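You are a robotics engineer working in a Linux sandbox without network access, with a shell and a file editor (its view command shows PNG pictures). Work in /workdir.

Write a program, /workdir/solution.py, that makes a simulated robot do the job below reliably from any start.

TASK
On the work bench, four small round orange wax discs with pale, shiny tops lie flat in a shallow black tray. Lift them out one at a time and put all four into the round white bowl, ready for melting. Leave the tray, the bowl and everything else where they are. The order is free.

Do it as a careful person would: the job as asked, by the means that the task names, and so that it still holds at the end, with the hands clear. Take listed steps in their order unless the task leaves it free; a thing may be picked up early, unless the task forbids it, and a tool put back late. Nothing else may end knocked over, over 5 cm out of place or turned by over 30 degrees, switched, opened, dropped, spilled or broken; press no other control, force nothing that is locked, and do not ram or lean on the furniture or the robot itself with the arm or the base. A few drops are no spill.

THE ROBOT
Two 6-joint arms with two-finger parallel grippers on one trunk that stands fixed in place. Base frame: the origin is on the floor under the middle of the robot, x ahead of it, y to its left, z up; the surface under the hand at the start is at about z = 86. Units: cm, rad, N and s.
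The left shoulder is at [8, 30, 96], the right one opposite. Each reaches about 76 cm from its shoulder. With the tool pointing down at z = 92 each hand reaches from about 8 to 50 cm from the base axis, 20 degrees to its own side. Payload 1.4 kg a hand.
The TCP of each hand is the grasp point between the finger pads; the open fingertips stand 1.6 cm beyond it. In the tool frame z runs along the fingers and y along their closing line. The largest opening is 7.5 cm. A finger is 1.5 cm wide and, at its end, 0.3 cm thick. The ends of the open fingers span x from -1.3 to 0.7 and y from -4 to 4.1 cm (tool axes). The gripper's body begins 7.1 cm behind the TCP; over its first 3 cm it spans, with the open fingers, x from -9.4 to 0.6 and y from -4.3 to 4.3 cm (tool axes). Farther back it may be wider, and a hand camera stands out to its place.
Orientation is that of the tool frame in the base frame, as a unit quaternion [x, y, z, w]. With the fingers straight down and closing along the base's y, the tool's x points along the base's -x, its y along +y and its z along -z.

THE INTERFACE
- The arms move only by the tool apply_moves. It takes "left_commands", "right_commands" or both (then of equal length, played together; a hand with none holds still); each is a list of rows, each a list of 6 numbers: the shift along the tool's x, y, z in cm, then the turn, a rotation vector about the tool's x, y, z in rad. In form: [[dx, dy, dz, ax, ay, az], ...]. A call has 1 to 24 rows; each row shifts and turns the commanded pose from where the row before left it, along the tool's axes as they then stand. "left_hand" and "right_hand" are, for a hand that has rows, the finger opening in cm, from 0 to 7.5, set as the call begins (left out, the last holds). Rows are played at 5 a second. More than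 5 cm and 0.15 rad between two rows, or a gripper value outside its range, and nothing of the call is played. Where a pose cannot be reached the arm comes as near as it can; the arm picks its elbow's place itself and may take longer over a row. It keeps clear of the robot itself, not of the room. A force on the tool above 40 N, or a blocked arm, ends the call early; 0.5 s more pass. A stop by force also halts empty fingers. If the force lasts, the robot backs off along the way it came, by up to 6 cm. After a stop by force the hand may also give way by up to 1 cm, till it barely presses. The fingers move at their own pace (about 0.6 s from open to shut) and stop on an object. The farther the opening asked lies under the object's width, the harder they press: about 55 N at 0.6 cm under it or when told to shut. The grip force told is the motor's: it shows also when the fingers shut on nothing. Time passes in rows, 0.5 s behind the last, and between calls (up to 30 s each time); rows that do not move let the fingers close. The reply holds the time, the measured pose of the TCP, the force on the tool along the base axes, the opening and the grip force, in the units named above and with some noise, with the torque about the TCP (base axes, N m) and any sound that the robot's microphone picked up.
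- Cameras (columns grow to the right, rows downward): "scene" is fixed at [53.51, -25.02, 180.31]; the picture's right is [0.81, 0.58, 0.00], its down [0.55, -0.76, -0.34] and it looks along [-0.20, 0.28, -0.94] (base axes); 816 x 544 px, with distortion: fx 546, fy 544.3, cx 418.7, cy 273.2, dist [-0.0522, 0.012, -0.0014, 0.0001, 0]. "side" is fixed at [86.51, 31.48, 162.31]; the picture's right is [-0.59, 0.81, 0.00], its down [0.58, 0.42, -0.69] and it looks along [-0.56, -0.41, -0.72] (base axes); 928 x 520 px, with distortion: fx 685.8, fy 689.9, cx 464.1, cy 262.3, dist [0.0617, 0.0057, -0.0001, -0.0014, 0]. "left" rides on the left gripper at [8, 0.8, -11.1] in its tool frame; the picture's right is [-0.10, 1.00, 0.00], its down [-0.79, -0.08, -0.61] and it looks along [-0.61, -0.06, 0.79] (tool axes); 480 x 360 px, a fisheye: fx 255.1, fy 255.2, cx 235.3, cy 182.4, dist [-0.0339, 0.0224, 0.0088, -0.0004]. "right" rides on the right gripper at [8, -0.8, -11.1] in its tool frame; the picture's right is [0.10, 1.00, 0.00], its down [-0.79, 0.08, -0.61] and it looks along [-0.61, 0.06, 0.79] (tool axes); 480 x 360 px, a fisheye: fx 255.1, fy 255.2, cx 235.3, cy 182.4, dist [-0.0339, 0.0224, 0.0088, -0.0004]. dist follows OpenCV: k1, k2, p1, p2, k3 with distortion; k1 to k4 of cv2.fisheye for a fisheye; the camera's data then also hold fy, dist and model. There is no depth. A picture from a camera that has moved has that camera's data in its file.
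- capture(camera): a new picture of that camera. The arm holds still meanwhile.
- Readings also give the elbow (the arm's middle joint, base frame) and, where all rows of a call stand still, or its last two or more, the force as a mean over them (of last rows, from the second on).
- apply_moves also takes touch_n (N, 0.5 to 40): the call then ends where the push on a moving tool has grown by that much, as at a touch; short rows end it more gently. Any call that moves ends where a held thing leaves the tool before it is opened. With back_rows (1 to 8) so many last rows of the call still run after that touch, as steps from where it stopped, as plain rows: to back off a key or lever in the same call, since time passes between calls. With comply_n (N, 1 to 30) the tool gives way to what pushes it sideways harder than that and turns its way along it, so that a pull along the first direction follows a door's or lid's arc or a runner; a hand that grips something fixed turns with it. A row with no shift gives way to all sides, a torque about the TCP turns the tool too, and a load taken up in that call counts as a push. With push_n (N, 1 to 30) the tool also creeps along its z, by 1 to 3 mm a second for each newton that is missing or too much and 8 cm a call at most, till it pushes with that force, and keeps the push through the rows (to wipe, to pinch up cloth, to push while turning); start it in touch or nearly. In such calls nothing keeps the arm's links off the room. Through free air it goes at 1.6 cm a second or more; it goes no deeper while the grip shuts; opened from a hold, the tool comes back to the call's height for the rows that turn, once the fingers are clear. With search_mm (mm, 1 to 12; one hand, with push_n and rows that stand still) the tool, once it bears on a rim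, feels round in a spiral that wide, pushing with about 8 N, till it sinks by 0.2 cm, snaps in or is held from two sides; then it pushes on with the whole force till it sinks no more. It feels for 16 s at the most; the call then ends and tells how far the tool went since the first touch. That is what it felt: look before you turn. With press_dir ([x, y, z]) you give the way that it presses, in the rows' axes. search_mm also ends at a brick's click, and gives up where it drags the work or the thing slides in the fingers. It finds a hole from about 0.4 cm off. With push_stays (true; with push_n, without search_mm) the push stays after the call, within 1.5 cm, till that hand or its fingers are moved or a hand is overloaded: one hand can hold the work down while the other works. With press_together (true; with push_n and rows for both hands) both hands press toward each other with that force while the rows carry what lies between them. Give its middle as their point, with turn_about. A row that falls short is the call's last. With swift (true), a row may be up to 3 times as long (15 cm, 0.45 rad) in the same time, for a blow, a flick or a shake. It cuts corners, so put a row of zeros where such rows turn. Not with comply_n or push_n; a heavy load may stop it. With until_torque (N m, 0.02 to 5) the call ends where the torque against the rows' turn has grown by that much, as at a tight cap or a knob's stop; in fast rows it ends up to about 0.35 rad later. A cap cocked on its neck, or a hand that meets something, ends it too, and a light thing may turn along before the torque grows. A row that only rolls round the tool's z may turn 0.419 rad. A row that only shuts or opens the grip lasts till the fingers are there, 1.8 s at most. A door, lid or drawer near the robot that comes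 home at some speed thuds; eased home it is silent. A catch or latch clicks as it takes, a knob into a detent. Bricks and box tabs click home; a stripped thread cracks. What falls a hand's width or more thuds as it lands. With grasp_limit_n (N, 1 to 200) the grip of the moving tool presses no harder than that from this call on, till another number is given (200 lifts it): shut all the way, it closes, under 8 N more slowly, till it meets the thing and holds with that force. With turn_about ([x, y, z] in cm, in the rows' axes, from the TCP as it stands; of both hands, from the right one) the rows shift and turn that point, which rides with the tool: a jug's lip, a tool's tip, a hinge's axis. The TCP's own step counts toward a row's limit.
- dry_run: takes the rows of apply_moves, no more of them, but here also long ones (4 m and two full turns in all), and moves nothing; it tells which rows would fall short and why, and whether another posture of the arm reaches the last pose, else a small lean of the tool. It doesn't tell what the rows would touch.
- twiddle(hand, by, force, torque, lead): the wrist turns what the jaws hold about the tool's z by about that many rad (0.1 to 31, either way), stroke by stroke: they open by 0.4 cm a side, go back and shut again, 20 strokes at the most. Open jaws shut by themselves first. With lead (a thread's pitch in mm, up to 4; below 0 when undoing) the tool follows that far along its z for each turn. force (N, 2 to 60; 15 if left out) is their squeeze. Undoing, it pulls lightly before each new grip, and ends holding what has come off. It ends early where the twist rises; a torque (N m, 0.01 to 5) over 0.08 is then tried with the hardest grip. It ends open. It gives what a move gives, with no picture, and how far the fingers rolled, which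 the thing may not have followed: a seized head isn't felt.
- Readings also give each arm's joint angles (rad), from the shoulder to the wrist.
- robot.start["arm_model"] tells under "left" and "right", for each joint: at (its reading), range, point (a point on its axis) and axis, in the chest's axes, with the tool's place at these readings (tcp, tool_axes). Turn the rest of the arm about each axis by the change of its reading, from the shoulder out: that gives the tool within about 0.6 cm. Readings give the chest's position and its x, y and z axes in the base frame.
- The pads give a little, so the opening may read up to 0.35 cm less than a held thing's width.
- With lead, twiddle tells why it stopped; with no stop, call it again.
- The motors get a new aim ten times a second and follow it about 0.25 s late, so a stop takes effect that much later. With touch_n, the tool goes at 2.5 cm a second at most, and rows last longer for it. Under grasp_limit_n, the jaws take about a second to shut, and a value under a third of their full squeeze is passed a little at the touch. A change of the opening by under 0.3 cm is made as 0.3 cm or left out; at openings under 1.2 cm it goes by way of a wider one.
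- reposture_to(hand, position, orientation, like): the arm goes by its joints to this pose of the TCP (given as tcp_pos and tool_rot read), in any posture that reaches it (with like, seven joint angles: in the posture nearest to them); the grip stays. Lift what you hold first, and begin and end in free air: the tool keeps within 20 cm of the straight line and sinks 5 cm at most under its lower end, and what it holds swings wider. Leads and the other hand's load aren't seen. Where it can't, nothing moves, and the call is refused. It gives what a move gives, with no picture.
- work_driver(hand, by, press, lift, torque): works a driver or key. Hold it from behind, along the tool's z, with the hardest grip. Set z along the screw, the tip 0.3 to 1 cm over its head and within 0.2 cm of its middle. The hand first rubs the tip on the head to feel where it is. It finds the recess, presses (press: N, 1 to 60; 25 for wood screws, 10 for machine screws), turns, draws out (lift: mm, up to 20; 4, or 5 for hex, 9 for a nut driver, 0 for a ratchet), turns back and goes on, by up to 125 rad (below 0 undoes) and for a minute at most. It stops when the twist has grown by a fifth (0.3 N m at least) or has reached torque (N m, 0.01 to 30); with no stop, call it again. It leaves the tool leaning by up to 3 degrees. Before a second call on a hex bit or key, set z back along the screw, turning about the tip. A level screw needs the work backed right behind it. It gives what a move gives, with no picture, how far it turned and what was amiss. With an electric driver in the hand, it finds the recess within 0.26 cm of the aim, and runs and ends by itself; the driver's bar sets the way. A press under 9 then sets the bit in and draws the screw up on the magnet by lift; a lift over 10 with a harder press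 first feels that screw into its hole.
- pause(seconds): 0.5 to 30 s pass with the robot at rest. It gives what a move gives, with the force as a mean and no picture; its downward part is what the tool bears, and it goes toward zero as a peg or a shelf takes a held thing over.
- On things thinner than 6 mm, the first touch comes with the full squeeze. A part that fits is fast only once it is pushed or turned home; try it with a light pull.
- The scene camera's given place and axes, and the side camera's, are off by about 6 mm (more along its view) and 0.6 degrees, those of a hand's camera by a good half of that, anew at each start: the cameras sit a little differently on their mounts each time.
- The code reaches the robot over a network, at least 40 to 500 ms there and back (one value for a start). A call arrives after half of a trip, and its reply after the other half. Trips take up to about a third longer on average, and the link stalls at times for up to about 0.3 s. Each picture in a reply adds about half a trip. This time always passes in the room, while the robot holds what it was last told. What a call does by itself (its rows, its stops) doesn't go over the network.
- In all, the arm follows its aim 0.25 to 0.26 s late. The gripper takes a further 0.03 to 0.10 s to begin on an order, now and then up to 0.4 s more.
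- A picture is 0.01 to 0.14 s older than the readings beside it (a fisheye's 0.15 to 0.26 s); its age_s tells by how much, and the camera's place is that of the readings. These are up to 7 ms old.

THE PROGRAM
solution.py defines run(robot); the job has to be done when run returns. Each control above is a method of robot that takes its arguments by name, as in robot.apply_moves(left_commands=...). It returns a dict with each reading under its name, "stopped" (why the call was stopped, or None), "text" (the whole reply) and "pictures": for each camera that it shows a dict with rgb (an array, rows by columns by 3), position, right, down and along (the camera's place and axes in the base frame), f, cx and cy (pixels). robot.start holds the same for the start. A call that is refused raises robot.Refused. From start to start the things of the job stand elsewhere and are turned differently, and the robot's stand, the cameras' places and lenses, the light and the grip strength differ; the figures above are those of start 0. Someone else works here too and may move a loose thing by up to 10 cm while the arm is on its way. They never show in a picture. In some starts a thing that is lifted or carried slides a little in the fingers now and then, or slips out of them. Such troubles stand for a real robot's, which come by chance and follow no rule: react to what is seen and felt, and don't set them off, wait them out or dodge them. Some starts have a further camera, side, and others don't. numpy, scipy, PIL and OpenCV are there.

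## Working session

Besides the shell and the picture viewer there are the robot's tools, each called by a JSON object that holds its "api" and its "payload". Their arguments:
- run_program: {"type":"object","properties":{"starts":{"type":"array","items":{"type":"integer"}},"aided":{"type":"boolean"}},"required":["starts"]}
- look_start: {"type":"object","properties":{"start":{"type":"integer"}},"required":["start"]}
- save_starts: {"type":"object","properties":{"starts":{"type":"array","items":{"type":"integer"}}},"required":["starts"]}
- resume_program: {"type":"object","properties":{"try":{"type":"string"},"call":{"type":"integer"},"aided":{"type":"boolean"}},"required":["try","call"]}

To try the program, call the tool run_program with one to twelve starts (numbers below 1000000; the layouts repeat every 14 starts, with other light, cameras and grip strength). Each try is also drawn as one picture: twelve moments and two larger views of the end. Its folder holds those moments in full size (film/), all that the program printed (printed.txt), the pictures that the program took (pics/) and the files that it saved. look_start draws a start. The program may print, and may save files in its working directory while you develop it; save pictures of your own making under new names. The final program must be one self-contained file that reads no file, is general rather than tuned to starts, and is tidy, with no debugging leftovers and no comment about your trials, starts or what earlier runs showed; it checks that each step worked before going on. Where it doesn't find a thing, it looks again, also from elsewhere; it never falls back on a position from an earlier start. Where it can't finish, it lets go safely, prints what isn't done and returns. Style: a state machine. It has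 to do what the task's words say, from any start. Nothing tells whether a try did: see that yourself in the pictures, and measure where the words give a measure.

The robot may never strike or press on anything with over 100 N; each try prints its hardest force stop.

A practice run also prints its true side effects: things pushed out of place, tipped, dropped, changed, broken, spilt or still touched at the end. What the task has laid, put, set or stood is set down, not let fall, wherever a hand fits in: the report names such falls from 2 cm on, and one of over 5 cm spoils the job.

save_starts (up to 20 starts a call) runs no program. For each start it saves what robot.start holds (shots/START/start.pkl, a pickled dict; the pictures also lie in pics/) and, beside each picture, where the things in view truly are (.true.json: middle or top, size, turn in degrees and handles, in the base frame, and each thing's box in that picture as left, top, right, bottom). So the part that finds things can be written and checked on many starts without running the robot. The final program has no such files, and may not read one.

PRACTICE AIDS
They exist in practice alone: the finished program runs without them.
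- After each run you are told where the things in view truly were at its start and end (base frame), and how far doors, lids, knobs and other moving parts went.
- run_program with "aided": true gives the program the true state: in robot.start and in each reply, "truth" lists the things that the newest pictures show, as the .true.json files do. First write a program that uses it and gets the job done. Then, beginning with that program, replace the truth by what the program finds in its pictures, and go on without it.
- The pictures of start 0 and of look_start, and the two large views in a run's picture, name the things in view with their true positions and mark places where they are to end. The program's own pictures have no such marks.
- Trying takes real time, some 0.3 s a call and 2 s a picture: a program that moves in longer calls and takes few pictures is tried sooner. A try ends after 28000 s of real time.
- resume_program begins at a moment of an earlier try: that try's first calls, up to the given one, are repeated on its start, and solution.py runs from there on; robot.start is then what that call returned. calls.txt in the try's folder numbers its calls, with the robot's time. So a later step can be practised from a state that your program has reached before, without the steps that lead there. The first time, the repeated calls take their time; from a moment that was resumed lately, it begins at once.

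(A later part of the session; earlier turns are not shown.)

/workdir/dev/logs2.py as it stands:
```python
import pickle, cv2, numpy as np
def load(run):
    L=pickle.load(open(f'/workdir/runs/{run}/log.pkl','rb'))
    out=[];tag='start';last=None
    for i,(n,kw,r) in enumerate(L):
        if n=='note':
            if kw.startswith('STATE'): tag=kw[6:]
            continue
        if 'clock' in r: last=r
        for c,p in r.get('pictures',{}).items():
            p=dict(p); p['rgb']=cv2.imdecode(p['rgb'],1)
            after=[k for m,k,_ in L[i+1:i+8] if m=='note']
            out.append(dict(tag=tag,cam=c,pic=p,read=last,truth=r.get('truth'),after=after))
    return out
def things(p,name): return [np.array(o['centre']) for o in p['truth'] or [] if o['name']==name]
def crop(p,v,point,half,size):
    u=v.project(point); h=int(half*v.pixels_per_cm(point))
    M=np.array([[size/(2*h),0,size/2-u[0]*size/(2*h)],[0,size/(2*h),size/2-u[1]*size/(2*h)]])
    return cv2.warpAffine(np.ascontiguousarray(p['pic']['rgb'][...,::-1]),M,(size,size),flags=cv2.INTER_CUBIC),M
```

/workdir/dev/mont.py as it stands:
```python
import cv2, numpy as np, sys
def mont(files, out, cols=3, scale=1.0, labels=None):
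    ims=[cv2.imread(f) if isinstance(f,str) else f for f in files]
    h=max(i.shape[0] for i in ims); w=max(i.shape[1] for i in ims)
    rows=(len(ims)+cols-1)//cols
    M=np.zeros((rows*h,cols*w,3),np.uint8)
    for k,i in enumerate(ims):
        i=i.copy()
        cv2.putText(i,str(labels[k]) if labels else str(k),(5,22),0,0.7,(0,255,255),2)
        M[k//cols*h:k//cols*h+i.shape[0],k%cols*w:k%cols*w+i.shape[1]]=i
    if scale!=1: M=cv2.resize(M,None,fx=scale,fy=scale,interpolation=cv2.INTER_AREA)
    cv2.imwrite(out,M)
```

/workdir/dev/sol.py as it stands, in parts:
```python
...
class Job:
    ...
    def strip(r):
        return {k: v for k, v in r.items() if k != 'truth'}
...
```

{"api": "run_program", "payload": {"starts": [0,12,15,2], "aided": true}}

```text
start 0: the program ran to its end; ended at 322 s after 169 calls; force stops 0; side effects: none; picture: runs/009_start0/film.png
truly, at the start (base frame, cm): wax disc middle [50.0, -22.2, 87.2], turned 90.0 degrees; washing bowl middle [47.1, 11.2, 89.1], turned -47.0 degrees; wax disc middle [50.0, -12.2, 87.2], turned 90.0 degrees; wax disc middle [56.0, -22.2, 87.2], turned 90.0 degrees; wax disc middle [56.0, -12.2, 87.2], turned 90.0 degrees; makeup tray middle [53.0, -17.2, 87.0], turned 90.0 degrees; cleaning cloth middle [50.7, 48.2, 86.3], its own corners [[60.0, 41.6, 86.3], [57.2, 57.1, 86.3], [41.7, 54.6, 86.3], [44.5, 39.1, 86.4]], 100% lying open; tablet drawer middle [57.5, -43.6, 72.8], slid to 0.0 (shut 0.0, open 33.0); comb middle [69.0, 21.8, 86.2], turned -94.0 degrees; battery drawer middle [57.5, 51.2, 72.8], slid to 0.0 (shut 0.0, open 33.0); pill crusher lever middle [72.0, -36.7, 95.6], turned to -75.0 degrees (shut -75.0, open 0.0); pill crusher middle [72.0, -40.5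, 88.1], turned 0.0 degrees; saline bottle middle [73.0, -24.0, 91.4], turned -90.0 degrees; water jug middle [72.0, 40.8, 92.3], turned 90.0 degrees; saline bottle cap middle [73.0, -24.0, 96.3], turned -90.0 degrees; dental drawer middle [57.5, 3.5, 72.8], slid to 0.0 (shut 0.0, open 33.0)
truly, at the end (base frame, cm): wax disc middle [45.2, 12.8, 87.2], turned 105.0 degrees; washing bowl middle [47.1, 11.2, 89.1], turned -47.0 degrees; wax disc middle [49.5, 10.4, 87.2], turned 109.0 degrees; wax disc middle [45.9, 9.1, 87.2], turned 131.0 degrees; wax disc middle [47.5, 14.1, 88.0], turned 112.0 degrees; cleaning cloth middle [50.7, 48.2, 86.3], its own corners [[60.0, 41.6, 86.3], [57.2, 57.1, 86.3], [41.7, 54.6, 86.3], [44.5, 39.1, 86.4]], 100% lying open; makeup tray middle [53.5, -17.9, 87.0], turned 90.0 degrees; folded glasses middle [55.0, 66.0, 88.1], turned -100.0 degrees; tablet drawer middle [57.5, -43.6, 72.8], slid to 0.0 (shut 0.0, open 33.0); pill crusher lever middle [72.0, -36.7, 95.6], turned to -75.0 degrees (shut -75.0, open 0.0); water jug middle [72.0, 40.8, 92.3], turned 90.0 degrees; pill crusher middle [72.0, -40.5, 88.1], turned 0.0 degrees; second monday morning lid middle [46.1, -79.6, 88.1], turned to -0.0 degrees (shut 0.0, open 115.0); comb middle [69.0, 21.8, 86.2], turned -94.0 degrees; tablet middle [69.2, -58.7, 86.7], turned -90.0 degrees
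truly, parts that move: tablet drawer slides from 0 (shut) to 330 (open) mm: 0 at the start, 0 to 0 on the way, 0 at the end; battery drawer slides from 0 (shut) to 330 (open) mm: 0 at the start, 0 to 0 on the way, 0 at the end; pill crusher lever turns from -75 (shut) to 0 (open) degrees: -75 at the start, -75 to -75 on the way, -75 at the end; dental drawer slides from 0 (shut) to 330 (open) mm: 0 at the start, 0 to 0 on the way, 0 at the end; battery tester slider slides from 0 (shut) to 14 (open) mm: -0 at the start, -0 to -0 on the way, -0 at the end; second monday morning lid turns from 0 (shut) to 115 (open) degrees: -0 at the start, -0 to -0 on the way, -0 at the end
approach: the disc is not where it was
approach: the disc is not where it was
delivered 4 attempts 9

start 12: the program ran to its end; ended at 345 s after 182 calls; force stops 0; side effects: makeup tray was pushed out of place; makeup tray was to be left alone; picture: runs/009_start12/film.png
truly, at the start (base frame, cm): wax disc middle [55.0, -17.2, 87.2], turned 90.0 degrees; washing bowl middle [55.5, 21.0, 89.1], turned 155.0 degrees; wax disc middle [55.0, -7.2, 87.2], turned 90.0 degrees; wax disc middle [61.0, -17.2, 87.2], turned 90.0 degrees; wax disc middle [61.0, -7.2, 87.2], turned 90.0 degrees; makeup tray middle [58.0, -12.2, 87.0], turned 90.0 degrees; cleaning cloth middle [55.7, 53.2, 86.3], its own corners [[65.0, 46.6, 86.3], [62.2, 62.1, 86.3], [46.7, 59.6, 86.3], [49.5, 44.1, 86.4]], 100% lying open; tablet drawer middle [62.5, -38.6, 72.8], slid to 0.0 (shut 0.0, open 33.0); comb middle [74.0, 26.8, 86.2], turned -94.0 degrees; dental drawer middle [62.5, 8.5, 72.8], slid to 0.0 (shut 0.0, open 33.0); pill crusher middle [77.0, -35.5, 88.1], turned 0.0 degrees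; battery drawer middle [62.5, 56.2, 72.8], slid to 0.0 (shut 0.0, open 33.0); pill crusher lever middle [77.0, -31.7, 95.6], turned to -75.0 degrees (shut -75.0, open 0.0); tablet middle [74.2, -47.3, 86.7], turned -90.0 degrees; saline bottle middle [78.0, -19.0, 91.4], turned -90.0 degrees; tablet middle [74.2, -50.5, 86.7], turned -90.0 degrees
truly, at the end (base frame, cm): wax disc middle [53.3, 21.4, 87.2], turned 136.0 degrees; washing bowl middle [55.5, 21.0, 89.1], turned 155.0 degrees; wax disc middle [47.6, -0.7, 87.9], turned 20.0 degrees; wax disc middle [53.2, -1.9, 87.9], turned 76.0 degrees; wax disc middle [57.6, 20.5, 87.2], turned 125.0 degrees; cleaning cloth middle [55.7, 53.2, 86.3], its own corners [[65.0, 46.6, 86.3], [62.2, 62.1, 86.3], [46.7, 59.6, 86.3], [49.5, 44.1, 86.4]], 100% lying open; makeup tray middle [52.7, 9.2, 91.4], turned 78.0 degrees; second monday morning lid middle [51.1, -74.6, 88.1], turned to -0.0 degrees (shut 0.0, open 115.0); tablet drawer middle [62.5, -38.6, 72.8], slid to 0.0 (shut 0.0, open 33.0); second tuesday morning lid middle [51.3, -77.4, 88.1], turned to -0.0 degrees (shut 0.0, open 115.0); folded glasses middle [60.0, 71.0, 88.1], turned -100.0 degrees
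truly, parts that move: tablet drawer slides from 0 (shut) to 330 (open) mm: 0 at the start, 0 to 0 on the way, 0 at the end; dental drawer slides from 0 (shut) to 330 (open) mm: 0 at the start, 0 to 0 on the way, 0 at the end; battery drawer slides from 0 (shut) to 330 (open) mm: 0 at the start, 0 to 0 on the way, 0 at the end; pill crusher lever turns from -75 (shut) to 0 (open) degrees: -75 at the start, -75 to -75 on the way, -75 at the end; battery tester slider slides from 0 (shut) to 14 (open) mm: -0 at the start, -0 to -0 on the way, -0 at the end; second monday morning lid turns from 0 (shut) to 115 (open) degrees: -0 at the start, -0 to -0 on the way, -0 at the end; second tuesday morning lid turns from 0 (shut) to 115 (open) degrees: -0 at the start, -0 to -0 on the way, -0 at the end
approach: the disc is not where it was
grip: no sure grip
grip: stopped in row 7 (left hand): the held thing left the tool; the commanded pose is now the measured one
grip: stopped in row 6 (left hand): the held thing left the tool; the commanded pose is now the measured one
approach: the disc is not where it was
lay_in_bowl: the bowl is not where it was
delivered 2 attempts 11

start 15: the program ran to its end; ended at 320 s after 180 calls; force stops 0; side effects: none; picture: runs/009_start15/film.png
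truly, at the start (base frame, cm): wax disc middle [50.0, -19.6, 87.2], turned 90.0 degrees; washing bowl middle [46.6, 15.7, 89.1], turned -121.0 degrees; wax disc middle [50.0, -9.6, 87.2], turned 90.0 degrees; wax disc middle [56.0, -19.6, 87.2], turned 90.0 degrees; wax disc middle [56.0, -9.6, 87.2], turned 90.0 degrees; makeup tray middle [53.0, -14.6, 87.0], turned 90.0 degrees; tablet drawer middle [57.5, -38.6, 72.8], slid to 0.0 (shut 0.0, open 33.0); cleaning cloth middle [50.7, 53.2, 86.3], its own corners [[60.0, 46.6, 86.3], [57.2, 62.1, 86.3], [41.7, 59.6, 86.3], [44.5, 44.1, 86.4]], 100% lying open; comb middle [69.0, 24.4, 86.2], turned -94.0 degrees; dental drawer middle [57.5, 8.5, 72.8], slid to 0.0 (shut 0.0, open 33.0); pill crusher middle [72.0, -35.5, 88.1], turned 0.0 degrees; pill crusher lever middle [72.0, -31.7, 95.6], turned to -75.0 degrees (shut -75.0, open 0.0); saline bottle middle [73.0, -19.0, 91.4], turned -90.0 degrees; water jug middle [72.0, 43.4, 92.3], turned 90.0 degrees; tablet middle [69.2, -50.5, 86.7], turned -90.0 degrees; battery drawer middle [57.5, 56.2, 72.8], slid to 0.0 (shut 0.0, open 33.0)
truly, at the end (base frame, cm): wax disc middle [44.9, 13.9, 87.9], turned 130.0 degrees; washing bowl middle [46.6, 15.7, 89.1], turned -121.0 degrees; wax disc middle [48.7, 15.2, 87.2], turned 115.0 degrees; wax disc middle [46.6, 18.3, 88.0], turned 139.0 degrees; wax disc middle [44.6, 16.8, 87.2], turned 56.0 degrees; cleaning cloth middle [50.7, 53.2, 86.3], its own corners [[60.0, 46.6, 86.3], [57.2, 62.1, 86.3], [41.7, 59.6, 86.3], [44.5, 44.1, 86.4]], 100% lying open; makeup tray middle [53.8, -16.5, 87.0], turned 90.0 degrees; tablet drawer middle [57.5, -38.6, 72.8], slid to 0.0 (shut 0.0, open 33.0); second monday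 morning lid middle [46.1, -74.6, 88.1], turned to -0.0 degrees (shut 0.0, open 115.0); folded glasses middle [55.0, 71.0, 88.1], turned -100.0 degrees; battery drawer middle [57.5, 56.2, 72.8], slid to 0.0 (shut 0.0, open 33.0); second tuesday morning lid middle [46.3, -77.4, 88.1], turned to -0.0 degrees (shut 0.0, open 115.0); water jug middle [72.0, 43.4, 92.3], turned 90.0 degrees; pill crusher lever middle [72.0, -31.7, 95.6], turned to -75.0 degrees (shut -75.0, open 0.0); comb middle [69.0, 24.4, 86.2], turned -94.0 degrees; pill crusher middle [72.0, -35.5, 88.1], turned 0.0 degrees
truly, parts that move: tablet drawer slides from 0 (shut) to 330 (open) mm: 0 at the start, 0 to 0 on the way, 0 at the end; dental drawer slides from 0 (shut) to 330 (open) mm: 0 at the start, 0 to 0 on the way, 0 at the end; pill crusher lever turns from -75 (shut) to 0 (open) degrees: -75 at the start, -75 to -75 on the way, -75 at the end; battery drawer slides from 0 (shut) to 330 (open) mm: 0 at the start, 0 to 0 on the way, 0 at the end; battery tester slider slides from 0 (shut) to 14 (open) mm: -0 at the start, -0 to -0 on the way, -0 at the end; second monday morning lid turns from 0 (shut) to 115 (open) degrees: -0 at the start, -0 to -0 on the way, -0 at the end; second tuesday morning lid turns from 0 (shut) to 115 (open) degrees: -0 at the start, -0 to -0 on the way, -0 at the end
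delivered 4 attempts 8

start 2: the program ran to its end; ended at 335 s after 193 calls; force stops 0; side effects: none; picture: runs/009_start2/film.png
truly, at the start (base frame, cm): wax disc middle [55.0, -22.7, 87.2], turned 90.0 degrees; washing bowl middle [52.5, 18.8, 89.1], turned -169.0 degrees; wax disc middle [55.0, -12.7, 87.2], turned 90.0 degrees; wax disc middle [61.0, -22.7, 87.2], turned 90.0 degrees; wax disc middle [61.0, -12.7, 87.2], turned 90.0 degrees; makeup tray middle [58.0, -17.7, 87.0], turned 90.0 degrees; cleaning cloth middle [55.7, 48.2, 86.3], its own corners [[65.0, 41.6, 86.3], [62.2, 57.1, 86.3], [46.7, 54.6, 86.3], [49.5, 39.1, 86.4]], 100% lying open; tablet drawer middle [62.5, -43.6, 72.8], slid to 0.0 (shut 0.0, open 33.0); battery drawer middle [62.5, 51.2, 72.8], slid to 0.0 (shut 0.0, open 33.0); comb middle [74.0, 21.3, 86.2], turned -94.0 degrees; dental drawer middle [62.5, 3.5, 72.8], slid to 0.0 (shut 0.0, open 33.0); pill crusher lever middle [77.0, -36.7, 95.6], turned to -75.0 degrees (shut -75.0, open 0.0); pill crusher middle [77.0, -40.5, 88.1], turned 0.0 degrees; saline bottle middle [78.0, -24.0, 91.4], turned -90.0 degrees; water jug middle [77.0, 40.3, 92.3], turned 90.0 degrees; saline bottle cap middle [78.0, -24.0, 96.3], turned -90.0 degrees
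truly, at the end (base frame, cm): wax disc middle [53.3, 21.2, 87.2], turned 144.0 degrees; washing bowl middle [52.5, 18.8, 89.1], turned -169.0 degrees; wax disc middle [54.7, 17.7, 87.2], turned 65.0 degrees; wax disc middle [52.3, 21.1, 88.8], turned 156.0 degrees; wax disc middle [50.1, 19.1, 87.2], turned 119.0 degrees; cleaning cloth middle [55.7, 48.2, 86.3], its own corners [[65.0, 41.6, 86.3], [62.2, 57.1, 86.3], [46.7, 54.6, 86.3], [49.5, 39.1, 86.4]], 100% lying open; makeup tray middle [58.2, -18.0, 87.0], turned 90.0 degrees; folded glasses middle [60.0, 66.0, 88.1], turned -100.0 degrees; tablet drawer middle [62.5, -43.6, 72.8], slid to 0.0 (shut 0.0, open 33.0); battery drawer middle [62.5, 51.2, 72.8], slid to 0.0 (shut 0.0, open 33.0)
truly, parts that move: tablet drawer slides from 0 (shut) to 330 (open) mm: 0 at the start, 0 to 0 on the way, 0 at the end; battery drawer slides from 0 (shut) to 330 (open) mm: 0 at the start, 0 to 0 on the way, 0 at the end; dental drawer slides from 0 (shut) to 330 (open) mm: 0 at the start, 0 to 0 on the way, 0 at the end; pill crusher lever turns from -75 (shut) to 0 (open) degrees: -75 at the start, -75 to -75 on the way, -75 at the end; battery tester slider slides from 0 (shut) to 14 (open) mm: -0 at the start, -0 to -0 on the way, -0 at the end
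approach: the disc is not where it was
lay_at_relay: stopped in row 3 (right hand): the held thing left the tool; the commanded pose is now the measured one
approach: the disc is not where it was
delivered 4 attempts 10
```

View /workdir/runs/009_start12/film.png

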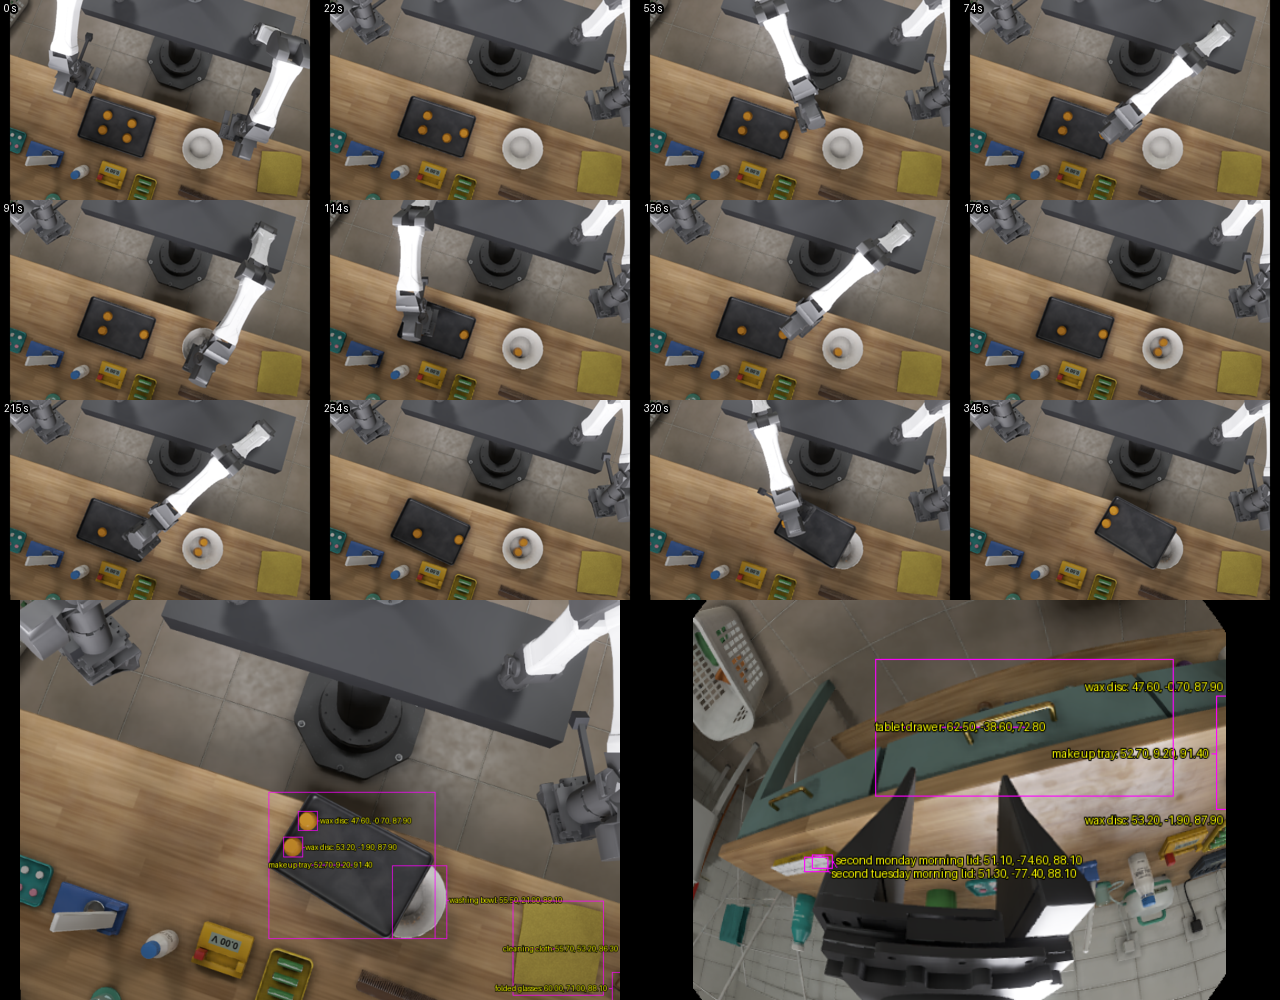

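```bash
cd /workdir && grep -n -E "^(choose|GRIP|down|relay)" runs/009_start12/trace.txt | cut -c1-170; n=$(grep -n "^choose" runs/009_start12/trace.txt | tail -1 | cut -d: -f1); tail -n +$((n-4)) runs/009_start12/trace.txt | grep -v "^cand" | cut -c1-230 | head -50
```

```text
21:relay 37.00 22.00 24.00 [47.48  6.13 86.  ]
22:choose right [54.62 -6.88 86.4 ] 37.00 0 (array([47.48400824,  6.12690511, 86.        ]), 0)
43:relay 59.55 34.00 24.00 [47.48  5.63 86.  ]
44:choose right [60.62 -6.88 86.4 ] 59.55 0 (array([47.48431341,  5.62639429, 86.        ]), 0)
59:down [ 0.25  0.09 -0.05]
61:GRIP right tilt 36.59 rel [-0.38 -0.07  0.05] roll 0.29 w 3.69
70:down [0.01 0.08 0.08]
87:choose left [48.25  5.75 86.  ] 11.00 0 None
102:down [ 0.05 -0.03  0.06]
104:GRIP left tilt 9.44 rel [ 0.48 -0.12 -0.08] roll 0.46 w 3.66
120:down [-0.12 -0.01  0.08]
136:relay 48.00 18.00 27.00 [47.61  6.75 86.  ]
137:choose right [ 54.88 -16.62  86.4 ] 48.00 0 (array([47.61078966,  6.75190279, 86.        ]), 0)
152:down [-0.01  0.12 -0.14]
154:GRIP right tilt 17.82 rel [ 0.4  -0.16  0.12] roll 0.51 w 3.66
161:down [ 0.02 -0.07  0.21]
177:choose left [47.5  6.5 86. ] 8.00 0 None
192:down [-0.05  0.04  0.04]
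194:GRIP left tilt 8.97 rel [ 0.63  0.25 -0.01] roll -0.16 w 3.69
211:down [ 0.01  0.01 -0.21]
226:relay 72.00 75.00 31.00 [54.36 -4.62 86.4 ]
227:choose left [57.38 -1.38 86.4 ] 72.00 0 None
241:down [ 0.02 -0.11  1.52]
243:GRIP left tilt 36.29 rel [-0.22  0.13 -1.6 ] roll -0.17 w 0.00
258:relay 72.00 78.00 30.00 [54.92 -4.12 86.4 ]
259:choose left [58.5  -0.38 86.4 ] 72.00 0 None
273:down [ 0.58 -0.29  2.06]
289:relay 75.00 78.00 24.00 [47.36  4.38 86.  ]
290:choose left [59.38 -1.38 86.4 ] 75.00 0 None
304:down [0.15 0.01 2.03]
321:relay 65.89 64.56 24.00 [49.11  1.94 86.  ]
322:choose left [59.88 -2.25 86.4 ] 65.89 30 None
342:relay 65.89 64.56 23.00 [47.61  3.44 86.  ]
343:choose left [59.88 -2.25 86.4 ] 65.89 30 None
358:down [ 0.05 -0.19  0.02]
360:GRIP left tilt 49.53 rel [ 0.35  0.12 -0.03] roll -0.48 w 4.05
382:relay 55.76 38.66 22.00 [47.68  2.28 86.4 ]
383:choose right [47.  -0.5 86.4] 55.76 45 (array([47.67917259,  2.28121711, 86.4       ]), 0)
399:down [ 0.03  0.05 -0.31]
401:GRIP right tilt 17.49 rel [ 0.45 -0.06  0.32] roll 0.22 w 3.69
409:down [-0.08 -0.05  1.  ]
tray [52.75  9.56 87.7 ] 76.50 0.45
survey scene [55.36 21.06 92.1 ] out [[47.   -0.5  86.4 ] [53.   -1.88 86.4 ]] in []
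STATE choose
relay 55.76 38.66 22.00 [47.68  2.28 86.4 ]
choose right [47.  -0.5 86.4] 55.76 45 (array([47.67917259,  2.28121711, 86.4       ]), 0)
STATE approach
mv r 310.50 tip [47.38 -0.68 95.77] lag [ 0.36 -0.17  0.17] tilt 28.17 w 5.34 0.10 F [-6.2 -3.8 -2.6]  
mv r 313.10 tip [47.02 -0.66 90.63] lag [0.44 0.01 0.09] tilt 24.62 w 5.34 0.00 F [ 0.6 -0.8  1.3]  
   truth make[52.6,8.9,91.3]t19y78 wash[55.5,21.0,89.1] wax [53.3,21.4,87.2] wax [47.2,-1.0,87.8]t19 wax [53.2,-2.2,87.8]t19 wax [57.6,20.5,87.2]
disc [47.81 -0.82 87.22] d [ 0.81 -0.32  0.82] axis [ 0.22 -1.  ] q 0.79
mv r 315.10 tip [47.58 -1.15 89.4 ] lag [0.25 0.17 0.27] tilt 21.65 w 5.34 0.00 F [-6.7 -3.9 -2.5]  
   truth make[52.6,8.9,91.3]t19y78 wash[55.5,21.0,89.1] wax [53.3,21.4,87.2] wax [47.2,-1.0,87.8]t19 wax [53.2,-2.2,87.8]t19 wax [57.6,20.5,87.2]
disc [47.96 -1.19 87.22] d [ 0.13 -0.29 -0.01] axis [ 0.72 -0.72] q 0.79
mv r 317.00 tip [47.88 -1.6  87.91] lag [0.2  0.25 0.26] tilt 19.10 w 5.34 0.10 F [-2.6 -1.  -0.2]  
   truth make[52.6,8.9,91.3]t19y78 wash[55.5,21.0,89.1] wax [53.3,21.4,87.2] wax [47.2,-1.0,87.8]t19 wax [53.2,-2.2,87.8]t19 wax [57.6,20.5,87.2]
disc [47.95 -1.32 87.18] d [-0.06 -0.08 -0.04] axis [ 1.39 -0.32] q 0.73
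STATE grip
mv r 318.80 tip [48.09 -1.83 87.37] lag [0.36 0.22 0.42] tilt 18.14 w 5.34 0.10 F [-3.5 -2.  -0.1]  
mv r 320.20 tip [47.97 -1.82 86.9 ] lag [0.41 0.2  0.65] tilt 17.61 w 5.34 0.00 F [4.3 1.7 3.5]  
mv r 321.50 tip [47.95 -1.76 86.87] lag [0.43 0.23 0.94] tilt 17.69 w 5.34 0.10 F [-5.7 -2.7  1.3]  
down [ 0.03  0.05 -0.31]
mv r 325.80 tip [47.87 -1.77 86.86] lag [0.36 0.23 0.93] tilt 17.49 w 3.69 15.20 F [-0.4 -0.1  2.8]  
GRIP right tilt 17.49 rel [ 0.45 -0.06  0.32] roll 0.22 w 3.69
STATE lay_at_relay
mv r 328.30 tip [48.17 -1.77 90.11] lag [ 0.31  0.02 -0.95] tilt 21.55 w 3.69 15.40 F [11.9  7.3  2.8]  
mv r 331.20 tip [48.58  1.09 90.48] lag [ 0.28 -0.07 -1.02] tilt 23.47 w 3.69 15.80 F [-0.7 -1.1 -1.1]  
mv r 332.90 tip [48.55  1.29 89.75] lag [0.45 0.01 0.22] tilt 23.57 w 3.69 15.30 F [-2.7 -2.4 -0.4]  
mv r 334.30 tip [48.36  1.17 89.23] lag [ 0.47 -0.    0.4 ] tilt 22.91 w 3.69 14.60 F [ 0.3 -0.2  0.8]  
mv r 335.60 tip [48.21  1.18 88.34] lag [0.36 0.01 0.21] tilt 21.78 w 3.69 15.30 F [-2.5 -2.8  0.6]  
mv r 337.00 tip [48.25  1.13 88.31] lag [ 0.28 -0.04  0.88] tilt 21.70 w 3.69 15.20 F [-5.6 -4.6  1.2]  
down [-0.08 -0.05  1.  ]
STATE withdraw
mv r 338.70 tip [48.3   1.15 88.35] lag [ 0.33 -0.02  0.92] tilt 21.87 w 4.50 0.00 F [3.  1.6 4.2]  
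mv r 340.70 tip [48.63  1.33 94.76] lag [ 0.33  0.19 -0.84] tilt 26.59 w 4.50 0.00 F [10.4  6.8  4.1]  
mv r 344.40 tip [ 29.98 -39.93  97.1 ] lag [-0.03  0.06 -0.5 ] tilt 15.28 w 4.50 0.10 F [-0.3  0.6 -2. ]  
STATE survey
   truth make[52.7,9.2,91.4]t19y78 wash[55.5,21.0,89.1] wax [53.3,21.4,87.2] wax [47.6,-0.7,87.9]t19 wax [53.2,-1.9,87.9]t19 wax [57.6,20.5,87.2]
bowl [55.37 21.08 92.1 ] 0.44
survey scene None out [] in []
   truth make[52.7,9.2,91.4]t19y78 wash[55.5,21.0,89.1] wax [53.3,21.4,87.2] wax [47.6,-0.7,87.9]t19 wax [53.2,-1.9,87.9]t19 wax [57.6,20.5,87.2]
bowl [ 28.61 -22.51  92.1 ] 0.15
survey side None out [] in []
```

```bash
cd /workdir/dev && cat > t_wall.py <<'EOF'
from sol import *
from logs2 import *
from mont import mont
ims=[];lab=[]
P=load('009_start12')
for p in P:
    if p['cam'] in('left','right') and p['tag']=='approach':
        D=things(p,'wax disc'); T=[o for o in p['truth'] if o['name']=='makeup tray']
        t=p['read']['clock']
        if t>180 and t<300 or t<20:
            ims.append(np.ascontiguousarray(p['pic']['rgb'][...,::-1])); lab.append('%.0f'%t)
            print(round(t),[d.tolist() for d in D], T and (T[0]['centre'],T[0]['yaw'],T[0].get('size')))
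g=[(255*(i/255.)**0.55).astype(np.uint8) for i in ims]
mont([g[k] for k in (0,1,2,3,10,12)],'m0.png',3,1.1,[lab[k] for k in (0,1,2,3,10,12)])
EOF
python3 t_wall.py; head -42 ../runs/009_start12/trace.txt | grep -E "truth|mv|STATE" | cut -c1-200
```

```text
17 [[55.0, -17.2, 87.2], [57.1, -1.4, 87.2], [61.0, -17.2, 87.2], [61.0, -7.2, 87.2]] ([58.0, -12.2, 87.0], 90.0, [27.0, 17.0, 2.0])
185 [[53.3, 21.4, 87.2], [57.6, -1.6, 87.2], [61.4, -17.4, 87.2], [57.6, 20.5, 87.2]] ([58.5, -12.7, 87.0], 90.0, [27.0, 17.0, 2.0])
187 [[53.3, 21.4, 87.2], [57.6, -1.6, 87.2], [61.4, -17.4, 87.2], [57.6, 20.5, 87.2]] ([58.5, -12.7, 87.0], 90.0, [27.0, 17.0, 2.0])
189 [[53.3, 21.4, 87.2], [57.7, -1.7, 87.2], [61.4, -17.5, 87.2], [57.6, 20.5, 87.2]] ([58.5, -12.7, 87.0], 90.0, [27.0, 17.0, 2.0])
211 [[53.3, 21.4, 87.2], [58.9, -0.6, 87.2], [61.7, -16.8, 87.2], [57.6, 20.5, 87.2]] ([59.0, -11.9, 87.0], 88.0, [27.0, 17.0, 2.0])
213 [[53.3, 21.4, 87.2], [58.9, -0.6, 87.2], [61.7, -16.8, 87.2], [57.6, 20.5, 87.2]] ([59.0, -11.9, 87.0], 88.0, [27.0, 17.0, 2.0])
215 [[53.3, 21.4, 87.2], [59.3, -0.8, 87.2], [61.9, -17.1, 87.2], [57.6, 20.5, 87.2]] ([59.3, -12.1, 87.0], 87.0, [27.0, 17.0, 2.0])
236 [[53.3, 21.4, 87.2], [59.7, -1.6, 87.2], [62.5, -17.8, 87.2], [57.6, 20.5, 87.2]] ([59.9, -12.9, 87.0], 86.0, [27.0, 17.0, 2.0])
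238 [[53.3, 21.4, 87.2], [59.7, -1.6, 87.2], [62.5, -17.8, 87.2], [57.6, 20.5, 87.2]] ([59.9, -12.9, 87.0], 86.0, [27.0, 17.0, 2.0])
240 [[53.3, 21.4, 87.2], [60.1, -1.8, 87.2], [62.6, -18.0, 87.2], [57.6, 20.5, 87.2]] ([60.2, -13.1, 87.0], 85.0, [27.0, 17.0, 2.0])
262 [[53.3, 21.4, 87.2], [60.2, -2.5, 87.2], [62.9, -18.7, 87.2], [57.6, 20.5, 87.2]] ([60.5, -13.9, 87.0], 84.0, [27.0, 17.0, 2.0])
276 [[53.3, 21.4, 87.2], [60.2, -2.5, 87.2], [62.9, -18.7, 87.2], [57.6, 20.5, 87.2]] ([60.5, -13.9, 87.0], 84.0, [27.0, 17.0, 2.0])
279 [[53.3, 21.4, 87.2], [60.2, -2.5, 87.2], [62.9, -18.7, 87.2], [57.6, 20.5, 87.2]] ([60.5, -13.9, 87.0], 84.0, [27.0, 17.0, 2.0])
280 [[53.3, 21.4, 87.2], [60.2, -2.5, 87.2], [62.9, -18.7, 87.2], [57.6, 20.5, 87.2]] ([60.4, -13.9, 87.0], 84.0, [27.0, 17.0, 2.0])
   truth make[58.0,-12.2,87.0]y90 wash[55.5,21.0,89.1] wax [55.0,-17.2,87.2] wax [55.0,-7.2,87.2] wax [61.0,-17.2,87.2] wax [61.0,-7.2,87.2]
STATE prepare
mv l 2.40 tip [39.34 30.24 94.98] lag [-0.04 -0.03 -0.63] tilt 5.84 w 7.50 0.10 F [ 1.   0.5 -2.7]  
mv l 4.40 tip [30.03 39.92 97.52] lag [ 0.04 -0.08 -0.08] tilt 14.53 w 7.50 0.10 F [4.6 2.2 3.1]  
mv r 6.80 tip [ 38.84 -29.98  95.04] lag [-0.26 -0.01 -0.56] tilt 5.62 w 7.50 0.10 F [-3.8 -1.  -3.8]  
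mv r 8.80 tip [ 30.01 -40.16  97.74] lag [ 0.01 -0.17  0.14] tilt 14.92 w 7.50 0.10 F [ 3.1 -1.7  2. ]  
STATE survey
   truth make[58.0,-12.2,87.0]y90 wash[55.5,21.0,89.1] wax [55.0,-17.2,87.2] wax [55.0,-7.2,87.2] wax [61.0,-17.2,87.2] wax [61.0,-7.2,87.2]
STATE choose
STATE approach
mv r 14.20 tip [54.25 -6.76 96.02] lag [-0.39  0.12  0.42] tilt 29.05 w 5.40 0.10 F [-8.4 -3.7 -3.5]  
mv r 16.80 tip [54.66 -6.92 90.79] lag [-0.03  0.22  0.5 ] tilt 25.11 w 5.40 0.20 F [-3.4 -0.8  0. ]  
   truth make[58.0,-12.2,87.0]y90 wash[55.5,21.0,89.1] wax [55.0,-17.2,87.2] wax [57.1,-1.4,87.2] wax [61.0,-17.2,87.2] wax [61.0,-7.2,87.2]
STATE withdraw
mv r 18.90 tip [54.61 -6.84 94.64] lag [-0.03  0.09 -0.95] tilt 27.54 w 5.40 0.20 F [ 2.   1.3 -1.5]  
mv r 22.10 tip [ 30.19 -40.32  97.53] lag [ 0.19 -0.33 -0.07] tilt 14.92 w 5.40 0.00 F [2.4 0.4 1.2]  
STATE survey
   truth make[58.0,-12.2,87.0]y90 wash[55.5,21.0,89.1] wax [55.0,-17.2,87.2] wax [57.1,-1.4,87.2] wax [61.0,-17.2,87.2] wax [61.0,-7.2,87.2]
STATE choose
```

View /workdir/dev/m0.png

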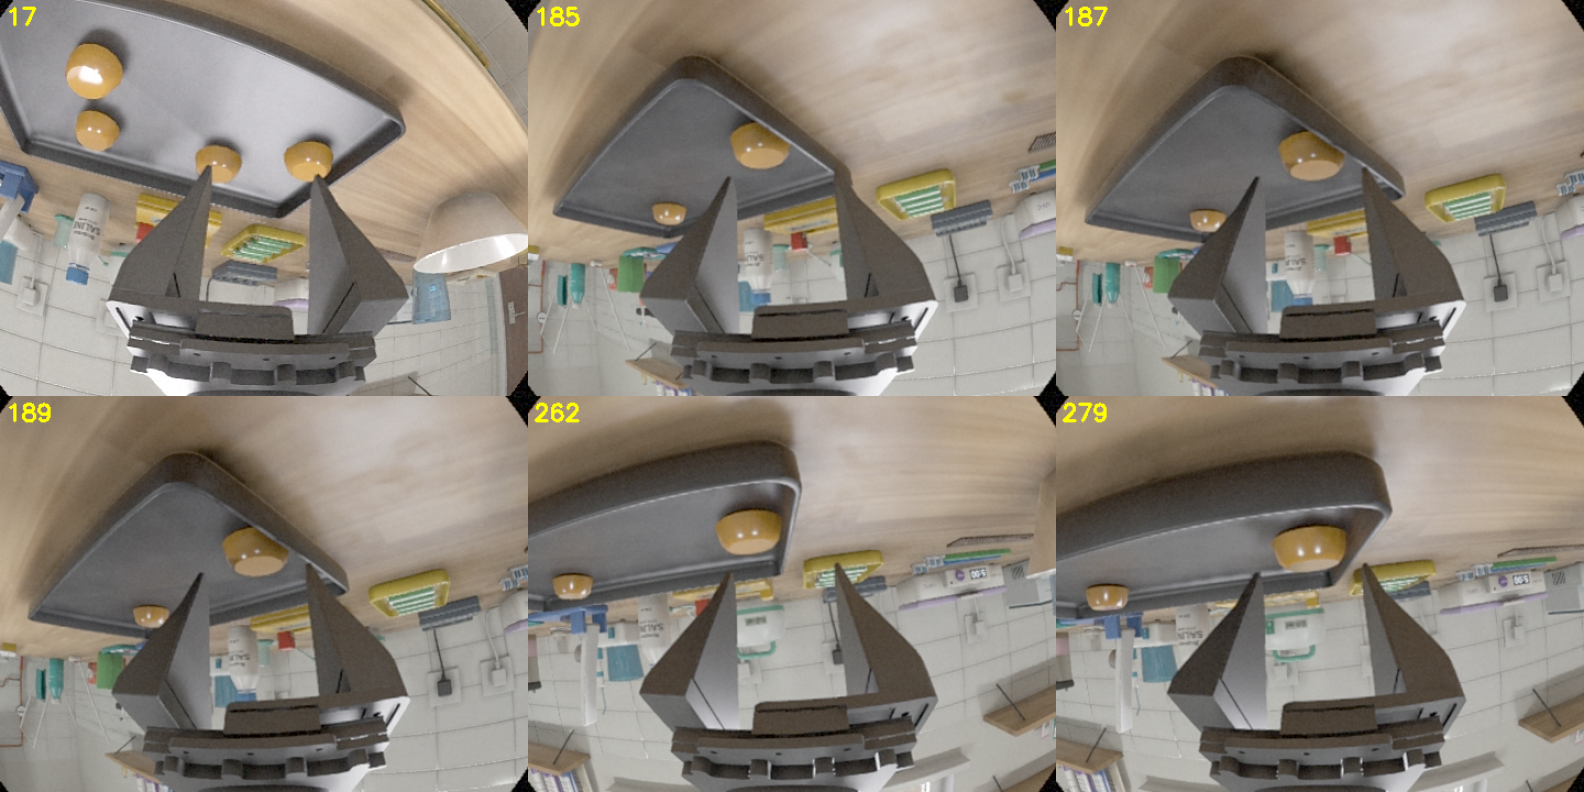

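```bash
cd /workdir/dev && cat > t_sum.py <<'EOF'
import sys,re
for r in sys.argv[1:]:
    L=[l.rstrip() for l in open(f'../runs/{r}/trace.txt')]
    print('==',r); tray=None; line=''
    for i,l in enumerate(L):
        m=re.search(r'make(\S+)',l)
        if m and m.group(1)!=tray:
            tray=m.group(1); line+=' T'+tray.replace(',87.0','')
        if l.startswith('choose'):
            print(line); line=re.sub(r'\s+',' ',l[7:]).split('(array')[0]
        if l.startswith('GRIP'): line+=' | '+re.sub(r'\s+',' ',re.sub(r'roll \S+','',l.split(None,2)[2]))
        if l.startswith('down'): line+=' dz'+l.strip(']').split()[-1]
        if l.startswith('disc'): line+=' q'+l.split()[-1][1:]
        if l.startswith('mv') and 'held thing' in l: line+=' LOST'
        if 'SHORT' in l: line+=' SHORT'
        if l.startswith('SOUND'): line+=' '+l
    print(line)
EOF
python3 t_sum.py 009_start0 009_start15 009_start2; grep -h "^low" ../runs/009_start{0,2,15}/trace.txt | sed 's/array//; s/np.float64//' | cut -c1-120
```

```text
== 009_start0
 T[53.0,-17.2]y90
left [ 48.88 -12.25 86.4 ] 35.00 0 None q.96 q.93 q.96 dz0.05 | tilt 35.50 rel [ 0.11 0.11 -0.03] w 3.67 T[53.1,-17.2]y90 dz-0.03
right [ 55. -12.12 86.4 ] 41.00 0 
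right [ 49. -22.12 86.4 ] 48.00 0  q.96 q.95 q.95 dz-0.05 | tilt 9.10 rel [ 0.63 -0.19 0.07] w 3.65 dz-0.03 T[53.2,-17.5]y90
left [54.38 0.25 86. ] 26.50 -15 None
left [54.38 0.38 86. ] 26.50 15 None q.77 q.70 q.57 dz0.16 | tilt 28.44 rel [ 0.08 0.25 -0.09] w 3.67 dz-0.01
right [47. -8.38 86.4 ] 63.00 0  q.99 q.94 q.94 dz-0.08 | tilt 9.31 rel [ 0.55 -0.19 0.09] w 3.65 dz0.04 T[53.3,-17.7]y90
left [48.25 -9. 86.4 ] 26.00 0 None q.00 q.96 q.98 dz-0.03 | tilt 31.24 rel [-0.05 -0. 0.04] w 3.68 T[53.3,-17.8]y90 dz0.18
right [ 55.25 -22.62 86.4 ] 128.02 0  q.98 q.00 q.98 dz-0.03 | tilt 15.00 rel [ 0.28 -0.15 0.07] w 3.65 dz0.08 T[53.4,-17.9]y90
left [48.5 -9.25 86.4 ] 27.00 0 None q.98 q.00 q.98 dz0.07 | tilt 31.17 rel [-0.08 0.08 -0.1 ] w 3.67 T[53.5,-17.9]y90 dz0.06
== 009_start15
 T[53.0,-14.6]y90
right [50.12 -7.75 86.4 ] 31.00 0  q.93 q.91 q.95 dz-0.18 | tilt 8.78 rel [ 0.49 -0.17 0.2 ] w 3.67 dz0.06 T[53.3,-15.1]y90
left [49.5 -5.12 86.4 ] 27.00 0 None q.00 q.00 q.00 dz0.03 | tilt 28.90 rel [ 0.17 -0.11 0.01] w 3.67 T[53.1,-15.4]y91 dz0.19
right [56. -8.25 86.4 ] 41.00 0  q.94 q.95 q.93 dz-0.04 | tilt 20.54 rel [ 0.17 -0.03 0.02] w 3.67 dz0.48 T[53.1,-15.5]y91
left [49.25 -5.88 86.4 ] 27.00 0 None q.00 q.00 q.98 dz-0. | tilt 30.14 rel [0.07 0.1 0.01] w 3.67 T[53.5,-15.4]y90 dz0.14
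right [ 50.5 -18.12 86.4 ] 47.00 0  q.96 q.93 q.89 dz-0.18 | tilt 4.17 rel [ 0.74 -0.07 0.17] w 3.70 dz0.12
left [50.25 -5.88 86.4 ] 29.00 0 None q.00 q.98 q.00 dz0.01 | tilt 31.37 rel [-0.07 -0.09 -0.04] w 3.67 T[53.5,-15.9]y90 T[53.5,-15.8]y90 dz0.03
right [ 56.38 -18.5 86.4 ] 128.02 0  q.00 q.95 q.89 dz-0.18 | tilt 16.31 rel [ 0.38 -0.21 0.18] w 3.67 dz-0.03 T[53.7,-16.3]y90
left [50.75 -6.12 86.4 ] 30.00 0 None q.00 q.98 q.98 dz0.01 | tilt 33.16 rel [-0.03 0.03 -0.02] w 3.65 T[53.8,-16.5]y90 dz0.09
== 009_start2
 T[58.0,-17.7]y90
right [ 54.88 -14.38 86.4 ] 48.00 0  q.12
right [54.75 -9. 86.4 ] 68.55 60  q.96 q.95 q.89 dz0.11 | tilt 40.65 rel [ 0.02 0.03 -0.1 ] w 3.60 dz0.18
left [50.5 -0.62 86. ] 22.00 0 None q.74 q.77 q.68 dz0.27 | tilt 20.62 rel [ 0.31 -0.25 -0.26] w 3.64 dz-0.11
right [ 60.88 -14.38 86.4 ] 118.61 0  q.00 q.98 q.96 dz-0.21 | tilt 28.61 rel [ 0.13 -0.17 0.21] w 3.68 LOST T[58.1,-17.9]y90
left [53.38 1.5 86. ] 23.00 0 None q.67 q.94
left [53.38 1.5 86. ] 21.00 0 None q.68 q.91 q.84 dz0.13 | tilt 20.78 rel [ 0.37 0.09 -0.1 ] w 3.68 dz0.04
right [ 54.88 -24.5 86.4 ] 123.52 0  q.96 q.95 q.86 dz-0.21 | tilt 11.87 rel [ 0.48 -0.2 0.23] w 3.68 dz0.16 T[58.2,-18.1]y90
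left [50. -1.62 86. ] 18.00 0 None q.78 q.83 q.81 dz0.01 | tilt 18.87 rel [ 0.23 0.05 -0.02] w 3.68 dz-0.09
right [ 61. -24.62 86.4 ] 128.02 0  q.00 q.00 q.96 dz-0.16 | tilt 24.18 rel [0.18 0.02 0.14] w 3.68 dz-0. T[58.2,-18.0]y90
left [50.25 -1.62 86. ] 20.50 -15 None q.94 q.84 q.67 dz0.35 | tilt 19.93 rel [ 0.03 -0.29 -0.38] w 3.68 dz0.18
low (([47.15925604, 10.56027978, 92.71463328]), np.float32(0.7232316)) [47.17 10.49 92.72]
low (([47.13745455, 10.59451337, 92.36736345]), np.float32(0.7641479)) [47.03 10.35 92.71]
low (([47.23069932, 10.59747871, 92.56701411]), np.float32(0.8357556)) [47.17 10.44 92.69]
low (([47.00887929, 10.2750175 , 92.56707939]), np.float32(0.86349744)) [47.13 10.47 92.73]
low (([52.91283694, 18.3155529 , 92.69822056]), np.float32(0.7576402)) [53.15 18.36 92.86]
low (([52.7899207 , 18.42651844, 92.4271893 ]), np.float32(0.7579791)) [52.65 18.25 92.94]
low (([52.80488579, 18.41912148, 92.69201984]), np.float32(0.8479175)) [52.68 18.25 92.88]
low (([52.9210942 , 18.49436647, 92.63986112]), np.float32(0.8611111)) [52.82 18.33 92.9 ]
low (([46.54269059, 15.50444338, 92.08096081]), np.float32(0.8768475)) [46.59 15.86 92.1 ]
low (([46.6595935 , 15.89247697, 92.07947595]), np.float32(0.7679295)) [46.6  15.76 92.09]
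low (([46.3590701 , 15.56814693, 92.16785013]), np.float32(0.8487163)) [46.59 15.81 92.1 ]
low (([46.76423105, 15.72800365, 92.48803021]), np.float32(0.56094456)) [46.6  15.82 92.12]
```

```bash
cd /workdir && for s in 0 2; do echo == $s; grep -E "truth|^STATE (approach|withdraw|grip)" runs/009_start$s/trace.txt | sed 's/wash\S* //' | uniq | awk '/STATE approach/{a=1;buf=prev} a{buf=buf"\n"$0} /STATE grip/{a=0} /STATE withdraw/{if(a)print buf;a=0} {prev=$0}' | cut -c1-170; done; n=$(grep -n "^STATE grip" runs/009_start15/trace.txt | sed -n 2p | cut -d: -f1); sed -n "$((n-4)),$((n+12))p" runs/009_start15/trace.txt | cut -c1-150
```

```text
== 0
   truth make[53.1,-17.2,87.0]y90 wax [50.0,-22.2,87.2] wax [49.3,10.3,87.2] wax [56.0,-22.2,87.2] wax [56.1,-12.2,87.2]
STATE approach
   truth make[53.1,-17.2,87.0]y90 wax [50.0,-22.2,87.2] wax [49.3,10.3,87.2] wax [56.0,-22.2,87.2] wax [48.1,-8.0,87.2]
STATE withdraw
   truth make[53.2,-17.5,87.0]y90 wax [55.7,0.5,86.8] wax [49.3,10.3,87.2] wax [56.1,-22.4,87.2] wax [48.1,-8.2,87.2]
STATE approach
   truth make[53.2,-17.5,87.0]y90 wax [55.7,0.5,86.8] wax [49.3,10.3,87.2] wax [56.1,-22.4,87.2] wax [48.1,-8.2,87.2]
STATE withdraw
== 2
   truth make[58.0,-17.7,87.0]y90 wax [55.0,-22.7,87.2] wax [55.0,-12.7,87.2] wax [61.0,-22.7,87.2] wax [61.0,-12.7,87.2]
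STATE approach
   truth make[58.0,-17.7,87.0]y90 wax [55.0,-22.7,87.2] wax [55.0,-7.3,87.2] wax [61.0,-22.7,87.2] wax [61.0,-12.7,87.2]
STATE withdraw
   truth make[58.1,-17.9,87.0]y90 wax [55.0,-22.8,87.2] wax [54.5,18.1,87.2] wax [61.0,-22.8,87.2] wax [53.6,3.3,86.8]
STATE approach
   truth make[58.1,-17.9,87.0]y90 wax [55.0,-22.8,87.2] wax [54.5,18.1,87.2] wax [61.0,-22.8,87.2] wax [53.6,3.3,86.8]
STATE withdraw
disc [49.19 -7.43 86.78] d [-0.19 -0.11 -0.01] axis [1.02 1.42] q 1.00
mv l 58.10 tip [48.91 -7.36 87.78] lag [0.03 0.06 1.01] tilt 29.47 w 5.40 0.00 F [ 4.  -3.3  2.4]  
   truth make[53.3,-15.1,87.0]y90 wash[46.6,15.7,89.1] wax [50.2,-19.9,87.2] wax [49.4,-6.9,87.2] wax [56.2,-19.9,87.2] wax [56.2,-9.9,87.2]
disc [49.2  -7.29 86.78] d [-0.06  0.05  0.02] axis [ 0.1  -0.52] q 1.00
STATE grip
mv l 59.80 tip [48.92 -7.14 86.85] lag [0.01 0.02 0.77] tilt 29.00 w 5.40 0.10 F [-3.4  3.4  0.2]  
mv l 61.00 tip [48.92 -7.17 86.81] lag [-0.02 -0.05  1.4 ] tilt 28.96 w 5.40 0.00 F [-4.1  3.   1.5]  
down [-0.02 -0.09  0.03]
mv l 65.30 tip [49.15 -7.12 86.77] lag [ 0.2  -0.01  1.36] tilt 28.90 w 3.67 13.50 F [-4.   3.7  2.4]  
GRIP left tilt 28.90 rel [ 0.17 -0.11  0.01] roll 0.22 w 3.67
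STATE carry_to_bowl
   truth make[53.1,-15.4,87.0]y91 wash[46.6,15.7,89.1] wax [50.1,-20.2,87.2] wax [49.5,-7.0,87.2] wax [56.1,-20.1,87.2] wax [56.0,-10.1,87.2]
bowl [46.8  17.29 92.07] 0.99
mv l 68.10 tip [48.92 -6.83 90.02] lag [-0.21  0.27 -0.95] tilt 30.82 w 3.67 14.60 F [10.3 -8.7  1.6]  
mv l 72.00 tip [46.11 15.09 94.53] lag [-0.39 -0.02 -0.42] tilt 18.98 w 3.67 13.50 F [ 0.2 -0.5 -0.6]  
STATE lay_in_bowl
   truth make[53.1,-15.4,87.0]y91 wash[46.6,15.7,89.1] wax [50.1,-20.2,87.2] wax [46.4,15.0,95.1]t10 wax [56.1,-20.1,87.2] wax [56.0,-10.1,87.2]
```

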